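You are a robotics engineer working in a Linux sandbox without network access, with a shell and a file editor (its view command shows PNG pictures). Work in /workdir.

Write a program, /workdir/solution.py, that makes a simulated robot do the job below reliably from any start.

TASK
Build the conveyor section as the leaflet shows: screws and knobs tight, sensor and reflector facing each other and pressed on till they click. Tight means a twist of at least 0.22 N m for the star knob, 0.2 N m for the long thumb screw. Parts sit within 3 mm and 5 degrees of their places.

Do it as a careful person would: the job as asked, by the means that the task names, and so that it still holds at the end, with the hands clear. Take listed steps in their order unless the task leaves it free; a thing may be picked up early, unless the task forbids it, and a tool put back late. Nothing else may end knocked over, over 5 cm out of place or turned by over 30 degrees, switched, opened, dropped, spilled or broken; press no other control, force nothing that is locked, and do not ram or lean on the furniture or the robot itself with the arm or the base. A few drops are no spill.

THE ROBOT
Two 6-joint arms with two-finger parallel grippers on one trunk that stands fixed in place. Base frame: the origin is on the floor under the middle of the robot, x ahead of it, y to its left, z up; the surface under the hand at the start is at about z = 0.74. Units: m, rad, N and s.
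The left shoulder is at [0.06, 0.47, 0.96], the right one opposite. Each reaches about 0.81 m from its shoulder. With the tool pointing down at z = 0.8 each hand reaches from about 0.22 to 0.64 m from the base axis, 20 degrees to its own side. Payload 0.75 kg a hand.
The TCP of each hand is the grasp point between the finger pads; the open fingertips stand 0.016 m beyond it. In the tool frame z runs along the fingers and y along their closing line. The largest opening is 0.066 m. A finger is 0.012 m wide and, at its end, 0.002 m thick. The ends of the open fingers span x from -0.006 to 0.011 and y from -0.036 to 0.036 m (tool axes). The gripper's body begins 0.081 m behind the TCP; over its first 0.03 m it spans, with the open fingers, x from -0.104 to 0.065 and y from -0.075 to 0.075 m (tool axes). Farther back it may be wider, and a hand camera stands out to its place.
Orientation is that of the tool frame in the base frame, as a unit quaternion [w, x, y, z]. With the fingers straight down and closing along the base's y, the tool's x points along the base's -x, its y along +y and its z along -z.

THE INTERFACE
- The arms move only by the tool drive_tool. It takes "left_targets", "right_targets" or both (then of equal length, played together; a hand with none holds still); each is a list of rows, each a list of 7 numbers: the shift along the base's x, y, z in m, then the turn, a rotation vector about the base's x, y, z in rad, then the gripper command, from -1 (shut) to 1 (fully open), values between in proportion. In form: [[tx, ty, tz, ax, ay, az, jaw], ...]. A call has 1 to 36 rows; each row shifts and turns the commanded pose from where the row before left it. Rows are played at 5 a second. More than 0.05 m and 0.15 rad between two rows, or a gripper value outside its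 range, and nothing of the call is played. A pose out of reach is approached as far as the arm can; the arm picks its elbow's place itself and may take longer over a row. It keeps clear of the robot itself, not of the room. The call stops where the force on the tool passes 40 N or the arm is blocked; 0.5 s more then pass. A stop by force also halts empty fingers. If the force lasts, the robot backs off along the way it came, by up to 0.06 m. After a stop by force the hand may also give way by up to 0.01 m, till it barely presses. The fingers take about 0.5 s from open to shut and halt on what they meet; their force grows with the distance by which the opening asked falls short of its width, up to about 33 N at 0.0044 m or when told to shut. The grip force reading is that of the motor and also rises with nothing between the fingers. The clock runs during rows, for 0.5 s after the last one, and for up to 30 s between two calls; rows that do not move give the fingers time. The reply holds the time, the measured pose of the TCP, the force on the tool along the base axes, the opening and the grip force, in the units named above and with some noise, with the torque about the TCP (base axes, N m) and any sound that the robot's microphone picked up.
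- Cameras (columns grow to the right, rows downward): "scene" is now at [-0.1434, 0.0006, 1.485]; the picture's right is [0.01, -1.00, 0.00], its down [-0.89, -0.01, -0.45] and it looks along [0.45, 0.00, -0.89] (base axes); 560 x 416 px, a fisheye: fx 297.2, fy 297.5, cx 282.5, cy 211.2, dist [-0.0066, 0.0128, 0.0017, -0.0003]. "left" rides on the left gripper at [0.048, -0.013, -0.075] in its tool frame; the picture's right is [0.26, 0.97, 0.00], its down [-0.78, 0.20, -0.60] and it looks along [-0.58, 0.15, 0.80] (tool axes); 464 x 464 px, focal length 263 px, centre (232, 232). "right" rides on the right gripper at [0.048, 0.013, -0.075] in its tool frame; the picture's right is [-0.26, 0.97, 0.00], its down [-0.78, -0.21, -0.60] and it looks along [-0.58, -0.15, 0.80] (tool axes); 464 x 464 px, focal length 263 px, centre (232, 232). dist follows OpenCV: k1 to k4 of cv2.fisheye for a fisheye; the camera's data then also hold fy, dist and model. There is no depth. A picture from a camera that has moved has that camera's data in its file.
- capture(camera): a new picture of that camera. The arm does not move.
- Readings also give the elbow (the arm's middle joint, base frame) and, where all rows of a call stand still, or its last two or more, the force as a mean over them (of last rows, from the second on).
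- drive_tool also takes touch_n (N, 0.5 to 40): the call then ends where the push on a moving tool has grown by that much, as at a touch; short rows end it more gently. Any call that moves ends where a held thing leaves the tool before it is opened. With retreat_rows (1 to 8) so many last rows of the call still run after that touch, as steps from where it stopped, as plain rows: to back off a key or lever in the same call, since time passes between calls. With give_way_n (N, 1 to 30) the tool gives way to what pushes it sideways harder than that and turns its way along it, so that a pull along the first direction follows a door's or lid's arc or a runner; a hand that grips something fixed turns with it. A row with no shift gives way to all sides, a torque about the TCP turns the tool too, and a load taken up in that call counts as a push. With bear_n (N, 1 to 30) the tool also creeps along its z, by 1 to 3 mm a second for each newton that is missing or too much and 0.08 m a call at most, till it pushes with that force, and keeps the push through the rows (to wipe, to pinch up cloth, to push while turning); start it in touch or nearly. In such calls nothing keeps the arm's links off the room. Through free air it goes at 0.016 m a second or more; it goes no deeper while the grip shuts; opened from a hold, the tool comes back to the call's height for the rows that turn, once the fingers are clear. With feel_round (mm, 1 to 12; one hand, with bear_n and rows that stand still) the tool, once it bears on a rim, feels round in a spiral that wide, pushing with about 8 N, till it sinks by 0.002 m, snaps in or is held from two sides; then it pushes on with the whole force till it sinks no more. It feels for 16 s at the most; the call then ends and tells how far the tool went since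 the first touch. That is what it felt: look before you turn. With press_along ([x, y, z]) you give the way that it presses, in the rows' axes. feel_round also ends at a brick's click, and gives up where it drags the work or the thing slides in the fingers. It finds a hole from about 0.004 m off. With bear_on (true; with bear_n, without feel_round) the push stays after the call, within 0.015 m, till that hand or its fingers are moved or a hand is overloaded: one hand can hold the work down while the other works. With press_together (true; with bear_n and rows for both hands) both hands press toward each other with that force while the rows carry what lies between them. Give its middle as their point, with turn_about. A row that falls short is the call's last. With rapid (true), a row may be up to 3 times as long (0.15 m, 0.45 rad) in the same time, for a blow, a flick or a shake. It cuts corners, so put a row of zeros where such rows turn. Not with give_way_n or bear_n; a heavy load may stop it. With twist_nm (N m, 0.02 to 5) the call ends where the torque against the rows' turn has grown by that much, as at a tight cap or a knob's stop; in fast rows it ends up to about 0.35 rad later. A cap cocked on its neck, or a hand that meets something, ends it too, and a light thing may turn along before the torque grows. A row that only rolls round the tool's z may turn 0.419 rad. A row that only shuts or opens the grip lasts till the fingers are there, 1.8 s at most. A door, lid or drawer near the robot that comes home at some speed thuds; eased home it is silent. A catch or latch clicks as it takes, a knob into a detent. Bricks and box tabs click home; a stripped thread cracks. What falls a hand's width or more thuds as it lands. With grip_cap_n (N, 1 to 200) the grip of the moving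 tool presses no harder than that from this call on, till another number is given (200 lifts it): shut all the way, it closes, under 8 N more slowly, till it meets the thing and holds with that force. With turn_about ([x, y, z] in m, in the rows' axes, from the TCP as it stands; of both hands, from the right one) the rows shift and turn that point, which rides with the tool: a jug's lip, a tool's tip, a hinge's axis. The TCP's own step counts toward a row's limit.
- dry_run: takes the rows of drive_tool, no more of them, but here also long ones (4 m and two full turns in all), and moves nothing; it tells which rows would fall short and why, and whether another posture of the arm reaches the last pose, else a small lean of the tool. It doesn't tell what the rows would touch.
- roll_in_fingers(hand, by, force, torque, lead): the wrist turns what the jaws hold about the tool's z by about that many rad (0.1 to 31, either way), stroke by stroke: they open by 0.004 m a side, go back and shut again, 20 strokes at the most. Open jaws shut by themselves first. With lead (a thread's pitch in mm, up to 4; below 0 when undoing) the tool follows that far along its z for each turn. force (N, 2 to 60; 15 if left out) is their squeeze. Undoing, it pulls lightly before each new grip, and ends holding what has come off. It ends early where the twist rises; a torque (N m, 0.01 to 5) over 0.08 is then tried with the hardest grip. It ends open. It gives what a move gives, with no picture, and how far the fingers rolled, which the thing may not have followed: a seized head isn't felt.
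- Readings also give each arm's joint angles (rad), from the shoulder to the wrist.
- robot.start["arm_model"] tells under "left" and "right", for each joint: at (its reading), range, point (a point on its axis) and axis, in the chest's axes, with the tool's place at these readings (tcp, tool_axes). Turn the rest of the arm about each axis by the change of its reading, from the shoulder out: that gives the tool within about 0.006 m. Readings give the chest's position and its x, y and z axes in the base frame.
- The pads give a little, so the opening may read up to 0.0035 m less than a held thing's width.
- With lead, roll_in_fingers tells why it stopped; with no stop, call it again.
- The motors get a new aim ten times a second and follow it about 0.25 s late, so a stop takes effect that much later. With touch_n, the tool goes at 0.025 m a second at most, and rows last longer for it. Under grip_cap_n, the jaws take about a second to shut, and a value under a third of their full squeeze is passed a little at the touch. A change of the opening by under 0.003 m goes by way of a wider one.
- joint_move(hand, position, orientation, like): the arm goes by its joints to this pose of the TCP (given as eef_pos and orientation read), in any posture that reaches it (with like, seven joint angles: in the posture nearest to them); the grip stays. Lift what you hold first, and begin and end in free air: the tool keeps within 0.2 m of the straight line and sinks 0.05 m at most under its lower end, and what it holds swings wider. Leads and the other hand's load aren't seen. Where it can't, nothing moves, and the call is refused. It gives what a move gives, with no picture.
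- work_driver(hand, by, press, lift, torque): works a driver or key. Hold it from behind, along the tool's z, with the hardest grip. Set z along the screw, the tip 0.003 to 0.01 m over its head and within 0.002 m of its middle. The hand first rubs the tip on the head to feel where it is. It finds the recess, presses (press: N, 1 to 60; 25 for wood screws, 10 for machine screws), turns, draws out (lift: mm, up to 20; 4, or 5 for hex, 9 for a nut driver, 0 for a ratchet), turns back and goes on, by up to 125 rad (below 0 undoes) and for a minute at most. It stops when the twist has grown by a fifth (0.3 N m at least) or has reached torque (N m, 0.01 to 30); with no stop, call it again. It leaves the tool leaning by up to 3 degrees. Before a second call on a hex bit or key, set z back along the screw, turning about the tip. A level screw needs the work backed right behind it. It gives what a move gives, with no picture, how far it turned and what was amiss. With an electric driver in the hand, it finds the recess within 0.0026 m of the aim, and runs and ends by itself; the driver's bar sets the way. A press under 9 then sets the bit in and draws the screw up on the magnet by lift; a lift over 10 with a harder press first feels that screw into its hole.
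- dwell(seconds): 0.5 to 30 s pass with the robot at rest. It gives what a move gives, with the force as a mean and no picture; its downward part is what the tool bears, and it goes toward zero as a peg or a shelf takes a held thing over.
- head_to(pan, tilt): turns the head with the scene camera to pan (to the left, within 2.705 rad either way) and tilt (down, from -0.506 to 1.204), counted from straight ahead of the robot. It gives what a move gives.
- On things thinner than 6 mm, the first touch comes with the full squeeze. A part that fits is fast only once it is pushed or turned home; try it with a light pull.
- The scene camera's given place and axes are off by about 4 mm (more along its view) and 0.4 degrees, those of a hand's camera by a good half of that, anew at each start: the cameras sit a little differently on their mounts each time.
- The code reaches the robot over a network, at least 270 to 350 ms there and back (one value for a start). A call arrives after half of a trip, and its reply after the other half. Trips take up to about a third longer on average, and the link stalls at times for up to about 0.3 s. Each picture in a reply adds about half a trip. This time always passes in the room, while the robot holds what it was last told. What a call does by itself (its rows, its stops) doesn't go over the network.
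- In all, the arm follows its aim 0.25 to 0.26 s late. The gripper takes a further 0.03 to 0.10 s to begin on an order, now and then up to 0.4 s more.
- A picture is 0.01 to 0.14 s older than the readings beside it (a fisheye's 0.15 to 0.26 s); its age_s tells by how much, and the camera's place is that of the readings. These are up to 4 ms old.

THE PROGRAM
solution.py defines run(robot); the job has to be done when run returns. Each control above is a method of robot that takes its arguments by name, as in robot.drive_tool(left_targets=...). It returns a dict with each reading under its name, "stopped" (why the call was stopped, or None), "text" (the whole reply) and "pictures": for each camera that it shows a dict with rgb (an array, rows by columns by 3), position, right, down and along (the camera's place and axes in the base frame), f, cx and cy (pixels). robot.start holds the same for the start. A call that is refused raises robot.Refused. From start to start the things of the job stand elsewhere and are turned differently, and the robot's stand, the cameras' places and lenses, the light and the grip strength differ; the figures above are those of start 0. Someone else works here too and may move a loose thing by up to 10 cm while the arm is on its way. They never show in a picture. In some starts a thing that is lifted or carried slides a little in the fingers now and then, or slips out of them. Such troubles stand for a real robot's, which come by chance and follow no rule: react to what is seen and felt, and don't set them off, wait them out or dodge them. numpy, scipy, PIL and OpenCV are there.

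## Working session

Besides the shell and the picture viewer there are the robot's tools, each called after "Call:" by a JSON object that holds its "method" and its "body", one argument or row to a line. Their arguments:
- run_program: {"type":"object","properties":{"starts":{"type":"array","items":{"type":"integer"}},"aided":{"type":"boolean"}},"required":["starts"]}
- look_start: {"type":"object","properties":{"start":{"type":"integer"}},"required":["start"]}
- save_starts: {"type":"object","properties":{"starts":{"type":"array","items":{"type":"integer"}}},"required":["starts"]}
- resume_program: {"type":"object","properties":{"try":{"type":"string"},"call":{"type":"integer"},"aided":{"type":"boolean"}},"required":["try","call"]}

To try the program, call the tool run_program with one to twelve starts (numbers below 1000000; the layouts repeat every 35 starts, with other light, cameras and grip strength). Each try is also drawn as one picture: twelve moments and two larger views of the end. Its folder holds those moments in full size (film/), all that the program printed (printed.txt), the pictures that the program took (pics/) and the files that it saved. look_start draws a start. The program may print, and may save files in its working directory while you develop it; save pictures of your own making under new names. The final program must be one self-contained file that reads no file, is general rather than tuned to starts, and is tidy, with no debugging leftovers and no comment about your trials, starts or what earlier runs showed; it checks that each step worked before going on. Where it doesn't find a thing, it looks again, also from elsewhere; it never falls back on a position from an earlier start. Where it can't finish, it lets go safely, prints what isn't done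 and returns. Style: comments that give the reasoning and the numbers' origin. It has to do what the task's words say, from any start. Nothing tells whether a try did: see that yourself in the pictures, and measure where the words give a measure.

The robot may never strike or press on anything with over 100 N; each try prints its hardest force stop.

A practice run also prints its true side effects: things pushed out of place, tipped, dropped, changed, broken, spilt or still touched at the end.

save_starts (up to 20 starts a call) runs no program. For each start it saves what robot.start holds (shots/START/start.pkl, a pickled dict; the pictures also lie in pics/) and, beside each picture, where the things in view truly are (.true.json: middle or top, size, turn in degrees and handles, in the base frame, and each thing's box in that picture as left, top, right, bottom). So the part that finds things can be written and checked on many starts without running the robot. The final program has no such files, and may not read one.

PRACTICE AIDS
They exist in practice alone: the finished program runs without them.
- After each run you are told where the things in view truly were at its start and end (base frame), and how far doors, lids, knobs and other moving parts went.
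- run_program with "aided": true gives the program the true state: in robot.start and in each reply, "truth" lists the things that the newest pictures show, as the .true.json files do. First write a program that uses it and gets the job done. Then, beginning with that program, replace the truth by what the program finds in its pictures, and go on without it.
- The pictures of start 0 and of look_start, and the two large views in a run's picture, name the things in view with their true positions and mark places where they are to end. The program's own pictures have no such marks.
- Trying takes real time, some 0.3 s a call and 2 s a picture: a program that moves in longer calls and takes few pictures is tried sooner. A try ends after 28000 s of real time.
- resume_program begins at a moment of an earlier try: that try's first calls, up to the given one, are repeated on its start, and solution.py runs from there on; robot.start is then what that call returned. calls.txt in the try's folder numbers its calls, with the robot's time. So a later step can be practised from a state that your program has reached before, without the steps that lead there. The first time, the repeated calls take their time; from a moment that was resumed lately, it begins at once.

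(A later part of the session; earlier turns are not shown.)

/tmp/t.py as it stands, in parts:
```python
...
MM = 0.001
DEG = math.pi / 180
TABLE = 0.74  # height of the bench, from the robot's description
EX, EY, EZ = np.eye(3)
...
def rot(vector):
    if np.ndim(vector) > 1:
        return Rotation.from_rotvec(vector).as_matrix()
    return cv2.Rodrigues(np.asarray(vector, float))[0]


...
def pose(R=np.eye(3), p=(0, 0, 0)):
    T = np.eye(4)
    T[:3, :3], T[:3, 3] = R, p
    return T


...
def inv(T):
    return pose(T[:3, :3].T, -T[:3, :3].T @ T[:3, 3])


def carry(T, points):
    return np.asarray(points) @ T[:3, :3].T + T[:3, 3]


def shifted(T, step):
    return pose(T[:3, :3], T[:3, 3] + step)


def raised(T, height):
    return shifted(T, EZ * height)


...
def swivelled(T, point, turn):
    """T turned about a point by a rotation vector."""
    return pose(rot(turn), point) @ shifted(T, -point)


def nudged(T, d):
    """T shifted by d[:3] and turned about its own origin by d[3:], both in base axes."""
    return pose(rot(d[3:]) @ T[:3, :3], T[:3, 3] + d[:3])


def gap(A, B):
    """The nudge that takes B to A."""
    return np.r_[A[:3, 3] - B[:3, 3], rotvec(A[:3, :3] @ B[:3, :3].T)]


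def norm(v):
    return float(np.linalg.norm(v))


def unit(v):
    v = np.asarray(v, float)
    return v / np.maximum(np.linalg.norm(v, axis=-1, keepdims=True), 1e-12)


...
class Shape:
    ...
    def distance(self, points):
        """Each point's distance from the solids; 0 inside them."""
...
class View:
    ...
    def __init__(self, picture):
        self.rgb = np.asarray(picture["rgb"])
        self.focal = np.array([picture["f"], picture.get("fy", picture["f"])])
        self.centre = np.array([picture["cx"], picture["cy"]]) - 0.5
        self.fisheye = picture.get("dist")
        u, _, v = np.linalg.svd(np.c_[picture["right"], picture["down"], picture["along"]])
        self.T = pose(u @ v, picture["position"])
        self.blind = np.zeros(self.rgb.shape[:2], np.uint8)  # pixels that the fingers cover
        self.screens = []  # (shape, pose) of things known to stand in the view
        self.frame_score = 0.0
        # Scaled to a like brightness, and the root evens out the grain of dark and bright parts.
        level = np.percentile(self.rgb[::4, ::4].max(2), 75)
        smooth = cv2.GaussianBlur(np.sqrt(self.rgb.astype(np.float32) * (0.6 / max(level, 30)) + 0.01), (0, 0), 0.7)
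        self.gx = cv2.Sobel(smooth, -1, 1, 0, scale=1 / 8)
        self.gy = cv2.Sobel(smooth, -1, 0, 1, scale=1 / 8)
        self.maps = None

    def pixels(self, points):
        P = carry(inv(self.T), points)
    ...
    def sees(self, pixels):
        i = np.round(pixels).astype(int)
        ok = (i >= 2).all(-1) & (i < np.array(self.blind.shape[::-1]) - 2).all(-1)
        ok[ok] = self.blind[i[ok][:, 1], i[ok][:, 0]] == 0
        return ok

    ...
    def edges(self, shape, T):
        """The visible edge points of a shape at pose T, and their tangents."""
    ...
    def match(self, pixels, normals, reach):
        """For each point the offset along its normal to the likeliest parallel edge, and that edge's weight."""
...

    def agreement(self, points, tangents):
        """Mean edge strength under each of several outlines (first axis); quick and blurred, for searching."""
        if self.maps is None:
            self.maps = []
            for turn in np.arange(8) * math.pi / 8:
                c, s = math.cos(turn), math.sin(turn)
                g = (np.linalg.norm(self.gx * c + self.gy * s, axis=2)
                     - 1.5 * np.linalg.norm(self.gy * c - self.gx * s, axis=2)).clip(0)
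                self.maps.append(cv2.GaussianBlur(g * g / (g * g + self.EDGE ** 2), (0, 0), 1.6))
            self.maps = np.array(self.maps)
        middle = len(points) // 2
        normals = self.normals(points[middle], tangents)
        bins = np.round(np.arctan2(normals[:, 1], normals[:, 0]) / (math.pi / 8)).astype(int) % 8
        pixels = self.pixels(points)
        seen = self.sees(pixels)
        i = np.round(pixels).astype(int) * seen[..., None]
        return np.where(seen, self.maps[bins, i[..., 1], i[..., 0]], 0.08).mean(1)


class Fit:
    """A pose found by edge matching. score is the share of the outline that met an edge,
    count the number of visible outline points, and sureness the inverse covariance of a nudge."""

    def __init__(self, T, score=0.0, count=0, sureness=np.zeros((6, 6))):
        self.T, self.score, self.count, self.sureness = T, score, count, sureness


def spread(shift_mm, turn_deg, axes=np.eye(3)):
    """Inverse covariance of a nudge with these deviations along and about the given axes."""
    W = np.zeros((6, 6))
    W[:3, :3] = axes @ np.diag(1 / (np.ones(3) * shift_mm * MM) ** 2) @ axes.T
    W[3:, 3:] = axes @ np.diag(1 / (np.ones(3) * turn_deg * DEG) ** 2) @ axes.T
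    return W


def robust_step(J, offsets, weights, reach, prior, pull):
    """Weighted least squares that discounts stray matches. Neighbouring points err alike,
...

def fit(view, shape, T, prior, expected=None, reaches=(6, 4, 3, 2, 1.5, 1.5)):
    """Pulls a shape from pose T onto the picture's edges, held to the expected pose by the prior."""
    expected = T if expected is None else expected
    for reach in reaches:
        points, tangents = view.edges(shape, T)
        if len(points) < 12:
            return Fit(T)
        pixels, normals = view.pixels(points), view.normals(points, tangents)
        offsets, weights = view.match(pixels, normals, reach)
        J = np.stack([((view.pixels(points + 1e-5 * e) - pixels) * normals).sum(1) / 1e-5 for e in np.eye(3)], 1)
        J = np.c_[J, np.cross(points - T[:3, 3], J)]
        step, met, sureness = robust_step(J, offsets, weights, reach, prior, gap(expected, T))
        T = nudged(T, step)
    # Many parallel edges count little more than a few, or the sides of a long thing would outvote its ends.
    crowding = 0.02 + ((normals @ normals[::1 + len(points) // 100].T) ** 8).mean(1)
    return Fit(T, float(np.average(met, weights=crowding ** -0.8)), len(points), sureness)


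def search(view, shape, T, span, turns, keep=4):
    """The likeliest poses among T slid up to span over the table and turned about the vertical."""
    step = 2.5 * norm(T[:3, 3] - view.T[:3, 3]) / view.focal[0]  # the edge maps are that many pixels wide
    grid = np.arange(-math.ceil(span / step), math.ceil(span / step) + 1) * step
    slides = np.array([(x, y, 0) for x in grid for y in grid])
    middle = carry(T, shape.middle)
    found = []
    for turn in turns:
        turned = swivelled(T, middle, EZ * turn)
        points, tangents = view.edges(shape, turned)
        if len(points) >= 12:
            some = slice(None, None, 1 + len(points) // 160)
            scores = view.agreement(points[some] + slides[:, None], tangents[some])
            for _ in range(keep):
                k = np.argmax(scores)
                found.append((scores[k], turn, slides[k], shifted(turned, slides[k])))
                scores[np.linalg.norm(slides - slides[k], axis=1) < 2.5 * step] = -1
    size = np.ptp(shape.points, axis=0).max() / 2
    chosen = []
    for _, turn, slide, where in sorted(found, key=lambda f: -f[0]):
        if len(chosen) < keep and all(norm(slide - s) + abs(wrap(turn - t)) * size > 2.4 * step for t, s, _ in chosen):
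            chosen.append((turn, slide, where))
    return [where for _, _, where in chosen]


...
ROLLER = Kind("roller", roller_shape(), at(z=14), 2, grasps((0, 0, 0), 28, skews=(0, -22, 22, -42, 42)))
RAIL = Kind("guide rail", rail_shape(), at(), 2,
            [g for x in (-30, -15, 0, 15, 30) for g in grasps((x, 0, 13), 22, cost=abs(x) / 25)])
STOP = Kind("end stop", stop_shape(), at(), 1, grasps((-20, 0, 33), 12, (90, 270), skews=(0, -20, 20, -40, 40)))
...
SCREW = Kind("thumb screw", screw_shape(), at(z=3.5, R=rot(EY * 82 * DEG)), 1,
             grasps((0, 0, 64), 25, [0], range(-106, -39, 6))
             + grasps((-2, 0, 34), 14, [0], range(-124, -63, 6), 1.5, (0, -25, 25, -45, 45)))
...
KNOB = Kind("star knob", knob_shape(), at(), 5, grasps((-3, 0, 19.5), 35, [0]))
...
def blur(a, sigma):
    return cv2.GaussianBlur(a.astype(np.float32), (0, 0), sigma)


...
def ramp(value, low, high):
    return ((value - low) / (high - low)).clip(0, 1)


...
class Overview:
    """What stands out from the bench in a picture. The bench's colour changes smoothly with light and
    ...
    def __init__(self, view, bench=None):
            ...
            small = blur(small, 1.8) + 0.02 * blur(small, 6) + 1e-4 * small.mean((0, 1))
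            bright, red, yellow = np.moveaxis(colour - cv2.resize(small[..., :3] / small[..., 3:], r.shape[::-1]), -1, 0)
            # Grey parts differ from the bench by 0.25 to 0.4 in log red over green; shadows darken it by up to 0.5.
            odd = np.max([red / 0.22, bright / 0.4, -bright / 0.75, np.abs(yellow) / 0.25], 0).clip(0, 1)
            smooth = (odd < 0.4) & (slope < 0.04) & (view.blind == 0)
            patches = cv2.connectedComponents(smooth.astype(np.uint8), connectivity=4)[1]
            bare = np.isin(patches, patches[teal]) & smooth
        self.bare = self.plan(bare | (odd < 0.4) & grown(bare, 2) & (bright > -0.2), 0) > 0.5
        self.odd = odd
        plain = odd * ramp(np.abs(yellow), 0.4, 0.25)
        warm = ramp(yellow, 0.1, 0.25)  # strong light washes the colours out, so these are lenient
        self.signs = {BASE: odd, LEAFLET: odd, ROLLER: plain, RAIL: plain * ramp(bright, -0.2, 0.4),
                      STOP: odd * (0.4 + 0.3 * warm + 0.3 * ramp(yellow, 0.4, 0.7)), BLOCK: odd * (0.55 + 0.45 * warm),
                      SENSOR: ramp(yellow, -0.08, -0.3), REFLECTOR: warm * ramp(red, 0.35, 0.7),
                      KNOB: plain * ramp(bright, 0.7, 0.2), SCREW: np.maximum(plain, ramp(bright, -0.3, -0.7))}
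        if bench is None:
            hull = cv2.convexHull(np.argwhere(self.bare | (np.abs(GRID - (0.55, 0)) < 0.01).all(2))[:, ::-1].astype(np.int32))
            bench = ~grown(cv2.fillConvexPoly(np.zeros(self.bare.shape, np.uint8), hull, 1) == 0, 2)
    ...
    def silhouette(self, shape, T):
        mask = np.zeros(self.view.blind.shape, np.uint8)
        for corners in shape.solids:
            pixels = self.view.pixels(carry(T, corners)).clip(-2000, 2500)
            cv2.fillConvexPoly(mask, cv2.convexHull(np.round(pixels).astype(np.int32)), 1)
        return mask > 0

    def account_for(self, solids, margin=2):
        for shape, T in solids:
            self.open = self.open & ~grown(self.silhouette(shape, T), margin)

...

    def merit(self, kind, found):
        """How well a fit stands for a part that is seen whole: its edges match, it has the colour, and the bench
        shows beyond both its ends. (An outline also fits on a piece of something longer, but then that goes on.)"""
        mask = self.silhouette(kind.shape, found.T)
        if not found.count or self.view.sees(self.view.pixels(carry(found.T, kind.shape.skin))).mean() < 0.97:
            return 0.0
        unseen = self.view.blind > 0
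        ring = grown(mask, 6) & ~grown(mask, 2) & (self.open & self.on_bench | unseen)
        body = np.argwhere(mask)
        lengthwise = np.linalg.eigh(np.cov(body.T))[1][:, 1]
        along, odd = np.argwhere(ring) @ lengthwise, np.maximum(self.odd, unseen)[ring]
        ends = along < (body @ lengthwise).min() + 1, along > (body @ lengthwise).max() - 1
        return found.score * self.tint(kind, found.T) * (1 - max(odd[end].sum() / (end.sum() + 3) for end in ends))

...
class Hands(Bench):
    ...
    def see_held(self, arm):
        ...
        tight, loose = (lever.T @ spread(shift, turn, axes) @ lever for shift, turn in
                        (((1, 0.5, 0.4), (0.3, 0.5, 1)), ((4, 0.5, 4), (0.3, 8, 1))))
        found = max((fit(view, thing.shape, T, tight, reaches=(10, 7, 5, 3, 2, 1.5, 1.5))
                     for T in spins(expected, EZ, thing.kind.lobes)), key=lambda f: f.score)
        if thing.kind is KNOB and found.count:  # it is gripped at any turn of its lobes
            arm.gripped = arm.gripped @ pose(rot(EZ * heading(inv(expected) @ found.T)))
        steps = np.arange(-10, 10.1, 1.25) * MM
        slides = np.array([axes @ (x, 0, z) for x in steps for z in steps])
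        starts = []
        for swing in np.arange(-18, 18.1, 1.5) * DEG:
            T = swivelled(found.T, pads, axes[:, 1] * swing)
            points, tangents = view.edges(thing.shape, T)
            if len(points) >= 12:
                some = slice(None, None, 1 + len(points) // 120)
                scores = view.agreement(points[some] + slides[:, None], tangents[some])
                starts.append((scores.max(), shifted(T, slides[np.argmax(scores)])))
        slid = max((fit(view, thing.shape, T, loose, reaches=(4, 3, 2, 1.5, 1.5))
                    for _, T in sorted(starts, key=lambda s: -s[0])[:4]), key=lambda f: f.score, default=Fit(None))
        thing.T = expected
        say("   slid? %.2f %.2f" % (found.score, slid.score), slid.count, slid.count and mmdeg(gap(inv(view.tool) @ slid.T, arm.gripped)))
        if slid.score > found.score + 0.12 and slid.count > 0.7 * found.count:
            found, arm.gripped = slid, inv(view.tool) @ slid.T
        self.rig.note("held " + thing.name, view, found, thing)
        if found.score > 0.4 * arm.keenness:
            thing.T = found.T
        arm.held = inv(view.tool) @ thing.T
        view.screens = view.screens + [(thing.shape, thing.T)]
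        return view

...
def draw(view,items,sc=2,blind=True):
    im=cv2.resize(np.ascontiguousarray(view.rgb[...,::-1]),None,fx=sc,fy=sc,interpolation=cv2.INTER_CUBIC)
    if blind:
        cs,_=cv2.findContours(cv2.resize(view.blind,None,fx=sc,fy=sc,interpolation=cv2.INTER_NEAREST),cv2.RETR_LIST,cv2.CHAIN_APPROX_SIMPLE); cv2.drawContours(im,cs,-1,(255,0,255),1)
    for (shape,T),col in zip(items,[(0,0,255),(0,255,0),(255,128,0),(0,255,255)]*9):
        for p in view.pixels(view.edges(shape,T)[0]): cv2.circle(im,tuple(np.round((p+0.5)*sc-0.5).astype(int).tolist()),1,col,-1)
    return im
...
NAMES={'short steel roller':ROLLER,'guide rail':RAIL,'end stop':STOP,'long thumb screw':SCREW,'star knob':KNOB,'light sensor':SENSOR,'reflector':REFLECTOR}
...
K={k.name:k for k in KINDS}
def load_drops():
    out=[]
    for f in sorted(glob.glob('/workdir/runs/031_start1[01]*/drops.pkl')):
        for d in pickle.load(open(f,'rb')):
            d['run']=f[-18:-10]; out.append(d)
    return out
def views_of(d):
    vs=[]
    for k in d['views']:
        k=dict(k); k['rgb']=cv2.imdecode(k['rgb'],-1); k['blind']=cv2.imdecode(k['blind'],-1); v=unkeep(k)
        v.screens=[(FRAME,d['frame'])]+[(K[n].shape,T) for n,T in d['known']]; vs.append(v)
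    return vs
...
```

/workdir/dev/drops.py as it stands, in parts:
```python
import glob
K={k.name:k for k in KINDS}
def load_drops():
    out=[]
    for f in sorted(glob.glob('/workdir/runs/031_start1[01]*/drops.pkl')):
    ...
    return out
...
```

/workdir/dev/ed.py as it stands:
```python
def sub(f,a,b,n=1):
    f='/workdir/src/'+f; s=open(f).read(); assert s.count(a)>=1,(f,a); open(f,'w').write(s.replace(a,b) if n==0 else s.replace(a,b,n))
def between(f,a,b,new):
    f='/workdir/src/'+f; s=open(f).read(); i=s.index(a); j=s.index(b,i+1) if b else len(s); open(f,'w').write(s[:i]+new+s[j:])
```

View /workdir/dev/m.png

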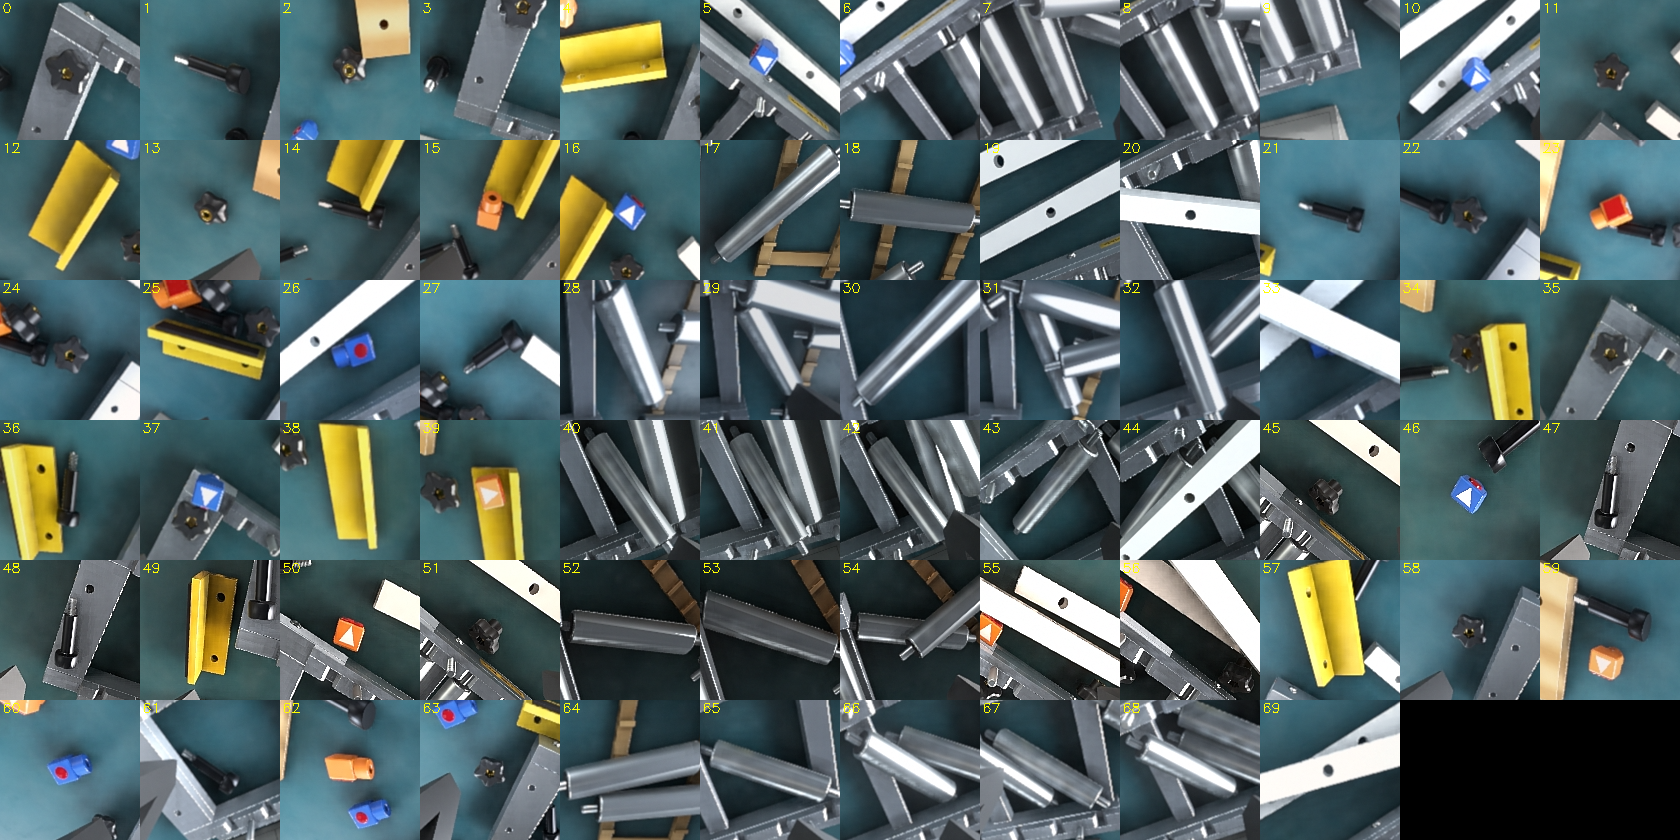

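```bash
cd /workdir; cat > /tmp/e.py <<'E'
exec(open('/workdir/dev/ed.py').read())
sub('p2_vision.py','''        self.maps = None

''','''
''')
between('p2_vision.py','    def agreement(self','class Fit:','''    def pulls(self, shape, T, reach):
        """For each visible edge point of a shape: how a nudge moves it across its edge, and its match and normal."""
        points, tangents = self.edges(shape, T)
        if len(points) < 12:
            return None
        pixels, normals = self.pixels(points), self.normals(points, tangents)
        J = np.stack([((self.pixels(points + 1e-5 * e) - pixels) * normals).sum(1) / 1e-5 for e in np.eye(3)], 1)
        return (np.c_[J, np.cross(points - T[:3, 3], J)], *self.match(pixels, normals, reach), normals)

    @cached_property
    def maps(self):
        """Blurred edge strength, for each of eight directions."""
        maps = []
        for turn in np.arange(8) * math.pi / 8:
            c, s = math.cos(turn), math.sin(turn)
            g = (np.linalg.norm(self.gx * c + self.gy * s, axis=2)
                 - 1.5 * np.linalg.norm(self.gy * c - self.gx * s, axis=2)).clip(0)
            maps.append(cv2.GaussianBlur(g * g / (g * g + self.EDGE ** 2), (0, 0), 1.6))
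        return np.array(maps)

    def directions(self, points, tangents):
        normals = self.normals(points, tangents)
        return np.round(np.arctan2(normals[:, 1], normals[:, 0]) / (math.pi / 8)).astype(int) % 8

    def mute_known(self):
        """Takes the edges of the known things out of the maps, so that a search is not drawn to them."""
        points, tangents = (np.vstack(part) for part in zip(*(self.edges(shape, T) for shape, T in self.screens)))
        known = np.zeros(self.maps.shape, np.uint8)
        known[(self.directions(points, tangents), *np.round(self.pixels(points)).astype(int).T[::-1])] = 1
        for k in range(8):
            self.maps[k][cv2.dilate(known[k - 1] | known[k] | known[k - 7], np.ones((7, 7), np.uint8)) > 0] *= 0.25

    def agreement(self, points, tangents):
        """Mean edge strength under each of several outlines (first axis); quick and blurred, for searching."""
        pixels = self.pixels(points)
        seen = self.sees(pixels)
        i = np.round(pixels).astype(int) * seen[..., None]
        return np.where(seen, self.maps[self.directions(points[len(points) // 2], tangents), i[..., 1], i[..., 0]], 0.08).mean(1)


''')
between('p2_vision.py','def fit(view','def search(','''def fit(views, shape, T, prior, expected=None, reaches=(6, 4, 3, 2, 1.5, 1.5)):
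    """Pulls a shape from pose T onto the edges of one picture or a list of them, held to the expected pose by the prior."""
    expected = T if expected is None else expected
    for reach in reaches:
        pulls = list(filter(None, (view.pulls(shape, T, reach) for view in (views if isinstance(views, list) else [views]))))
        if not pulls:
            return Fit(T)
        J, offsets, weights, _ = (np.concatenate(part) for part in zip(*pulls))
        step, met, sureness = robust_step(J, offsets, weights, reach, prior, gap(expected, T))
        T = nudged(T, step)
    # Many parallel edges count little more than a few, or the sides of a long thing would outvote its ends.
    crowding = np.concatenate([0.02 + ((n @ n[::1 + len(n) // 100].T) ** 8).mean(1) for *_, n in pulls])
    return Fit(T, float(np.average(met, weights=crowding ** -0.8)), len(met), sureness)


def best_slides(views, shape, poses, slides, keep):
    """Each pose goes by whichever of the slides suits the pictures best; gives the few that then suit best."""
    found = []
    for T in poses:
        scores = np.zeros(len(slides))
        for view in views:
            points, tangents = view.edges(shape, T)
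            if len(points) >= 12:
                some = slice(None, None, 1 + len(points) * len(views) // 150)
                scores += view.agreement(points[some] + slides[:, None], tangents[some])
        found.append((scores.max(), shifted(T, slides[np.argmax(scores)])))
    return [T for _, T in sorted(found, key=lambda f: -f[0])[:keep]]


''')
between('p7_hands.py','        starts = []\n        for swing','        thing.T = expected','''        swings = [swivelled(found.T, pads, axes[:, 1] * swing * DEG) for swing in np.arange(-18, 18.1, 1.5)]

        def worth(f):  # a swing that shows a face edge-on makes several edges match one, so it has to earn its size
            return f.score - 0.01 * abs(gap(f.T, expected)[3:] @ axes[:, 1]) / DEG

        slid = max((fit(view, thing.shape, T, loose, reaches=(4, 3, 2, 1.5, 1.5))
                    for T in best_slides([view], thing.shape, swings, slides, 4) + [found.T]), key=worth)
''')
sub('p7_hands.py','if slid.score > found.score + 0.12 and','if worth(slid) > found.score + 0.11 and')
open('/workdir/src/p4_overview.py','a').write('''

def cube(reach_mm, step_mm):
    return np.array(list(product(np.arange(-reach_mm, reach_mm + 0.1, step_mm) * MM, repeat=3)))


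def find_anyhow(sights, kind, spot):
    """Finds a part that may lie any way up, and on or against other things, in several pictures of one spot.
    Long parts are sought by their edges, and small ones where their colour shows in all the pictures."""
    views, shape, groups = [sight.view for sight in sights], kind.shape, []
    solids = views[0].screens
    for view in views:
        view.mute_known()

    def in_room(points):
        return np.all([other.distance(carry(inv(T), points)) > 0 for other, T in solids], 0) & (points[:, 2] > TABLE)

    if kind in (ROLLER, RAIL):
        for view, height in zip(views, (0.025, 0.003, 0.05)):
            lying = raised(kind.lying(*spot[:2], 0), height)
            for T in search(view, shape, lying, 0.12, np.arange(0, math.pi, 0.008 / shape.size), 4):
                ray = unit(carry(T, shape.middle) - view.T[:3, 3])
                slides = np.array([(a * ray + b * T[:3, 0]) * MM for a in range(-45, 46, 3) for b in range(-16, 17, 4)])
                tilts = [swivelled(T, carry(T, shape.middle), T[:3, 1] * tilt * DEG) for tilt in range(-36, 37, 3)]
                groups.append(best_slides(views, shape, tilts, slides, 2))
    else:
        cells = cube(140, 4)
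        cells = cells[(cells[:, 2] > 0.006) & (cells[:, 2] < 0.11)] + (*spot[:2], TABLE)
        odds = np.ones(len(cells))
        for sight in sights:
            pixels = sight.view.pixels(cells)
            seen = sight.view.sees(pixels)
            i = np.round(pixels).astype(int) * seen[:, None]
            odds *= np.where(seen, blur(sight.marks(kind), 5)[i[:, 1], i[:, 0]], 0.3)
        odds *= in_room(cells)
        ups = [unit(up) for up in product((-1, 0, 1), repeat=3) if any(up)]
        turns = [rot(EZ * yaw * DEG) @ Rotation.align_vectors([EZ], [up])[0].as_matrix() for up in ups
                 for yaw in range(0, 360, 10 if kind is STOP else 20)]
        for _ in range(3):
            centre = cells[np.argmax(odds)]
            odds[np.linalg.norm(cells - centre, axis=1) < 0.6 * shape.size] = 0
            poses = [pose(R, centre - R @ shape.middle) for R in turns]
            groups.append(best_slides(views, shape, poses, cube(12, 4) * (1 + 0.6 * (shape.size > 0.07)), 8))
    fits = []
    for poses in groups:
        for step in np.array([0.012, 0.008, 0.005]) / shape.size:
            turned = [swivelled(T, carry(T, shape.middle), m * axis * step) for T in poses for axis in np.eye(3) for m in (-1, 1)]
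            poses = best_slides(views, shape, poses + turned, cube(4, 2), min(len(poses), 4))
        fits += [fit(views, shape, T, spread(5, 10), reaches=(4, 3, 2, 1.5, 1.5)) for T in poses]
    for found in fits:
        inside = carry(found.T, shape.middle + 0.7 * (shape.skin - shape.middle))
        found.score *= ramp(in_room(inside).mean(), 0.7, 0.95) * (0.5 + 0.5 * np.mean([s.marked(kind, found.T) for s in sights]))
    return max(fits, key=lambda f: f.score, default=Fit(None))
''')
sub('p4_overview.py','''    def merit(self''','''    def marks(self, kind):
        """Where the picture has a part's colour, whatever it lies on. Known things of that colour count little."""
        marks = self.signs[kind] * (self.dark if kind in (KNOB, SCREW) else 1)
        return marks * np.where(self.open, 1, 0.6 if kind in (KNOB, SCREW, STOP) else 1)

    def marked(self, kind, T):
        mask = self.silhouette(kind.shape, T) & (self.view.blind == 0)
        return self.signs[kind][mask].mean() if mask.any() else 0.5

    def merit(self''')
sub('p4_overview.py','''        self.odd = odd
''','''        self.odd, self.dark = odd, ramp(bright, 0.6, -0.1)
''')
E
python3 /tmp/e.py; cat > dev/h1.py <<'E'
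import sys
D=load_drops(); idx=[int(a) for a in sys.argv[1:]]
os.makedirs('/tmp/h',exist_ok=True)
for i in idx:
    d=D[i]; k=K[d['kind']]; vs=views_of(d); t0=time.time()
    S=[Overview(v,d['top']) for v in vs]
    for s in S: s.account_for(s.view.screens)
    spot=carry(d['fell'],k.shape.middle)
    f=find_anyhow(S,k,spot); c=carry(f.T,k.shape.middle)
    ts=[np.array(t['centre']) for tr in d['truth'] for t in tr if NAMES.get(t['name']) is k]
    e=min((norm(c-t) for t in ts),default=9)
    print(i,k.name,'score %.2f /keen %.2f err %.0f'%(f.score,f.score/d['keen'],e/MM),'t %.0f'%(time.time()-t0),flush=True)
    ims=[]
    for v in vs[:2]:
        im=draw(v,[(k.shape,f.T)],1,False); p=v.pixels(c).astype(int).clip(70,394); ims.append(im[p[1]-70:p[1]+70,p[0]-70:p[0]+70].copy())
    cv2.putText(ims[0],'%d'%i,(2,12),0,.45,(0,255,255)); cv2.imwrite('/tmp/h/%02d.png'%i,np.hstack(ims))
E
cat src/p*.py dev/dbg.py dev/drops.py dev/h1.py > /tmp/t.py; export OMP_NUM_THREADS=1; (timeout 560 python3 /tmp/t.py 0 2 12 14 15 16 17 18 19 20 23 25 26 28 30 > /tmp/o1 2>&1 &  timeout 560 python3 /tmp/t.py 33 35 37 39 40 43 44 45 47 51 52 55 57 61 65 69 > /tmp/o2 2>&1; wait); cat /tmp/o1 /tmp/o2
```

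```text
0 star knob score 0.47 /keen 0.78 err 3 t 18
2 star knob score 0.42 /keen 0.69 err 4 t 18
12 end stop score 0.27 /keen 0.44 err 35 t 34
14 thumb screw score 0.18 /keen 0.29 err 96 t 15
15 reflector score 0.65 /keen 1.06 err 2 t 22
16 light sensor score 0.56 /keen 0.91 err 1 t 19
17 roller score 0.72 /keen 1.08 err 1 t 31
18 roller score 0.70 /keen 1.05 err 1 t 32
19 guide rail score 0.82 /keen 1.24 err 1 t 44
20 guide rail score 0.82 /keen 1.23 err 0 t 43
23 reflector score 0.50 /keen 0.77 err 2 t 19
25 end stop score 0.25 /keen 0.38 err 54 t 30
26 light sensor score 0.65 /keen 1.12 err 3 t 26
28 roller score 0.56 /keen 0.97 err 3 t 37
30 roller score 0.51 /keen 0.87 err 2 t 31
33 guide rail score 0.39 /keen 0.68 err 34 t 41
35 star knob score 0.27 /keen 0.44 err 166 t 21
37 light sensor score 0.62 /keen 1.00 err 2 t 23
39 reflector score 0.46 /keen 0.74 err 1 t 18
40 roller score 0.21 /keen 0.30 err 40 t 31
43 roller score 0.26 /keen 0.37 err 22 t 31
44 guide rail score 0.85 /keen 1.22 err 1 t 42
45 star knob score 0.31 /keen 0.42 err 5 t 21
47 thumb screw score 0.33 /keen 0.44 err 214 t 16
51 star knob score 0.41 /keen 0.55 err 3 t 22
52 roller score 0.67 /keen 0.97 err 1 t 30
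55 guide rail score 0.48 /keen 0.64 err 5 t 44
57 end stop score 0.31 /keen 0.48 err 14 t 37
61 thumb screw score 0.24 /keen 0.41 err 28 t 15
65 roller score 0.57 /keen 0.97 err 3 t 32
69 guide rail score 0.69 /keen 1.18 err 2 t 40
```

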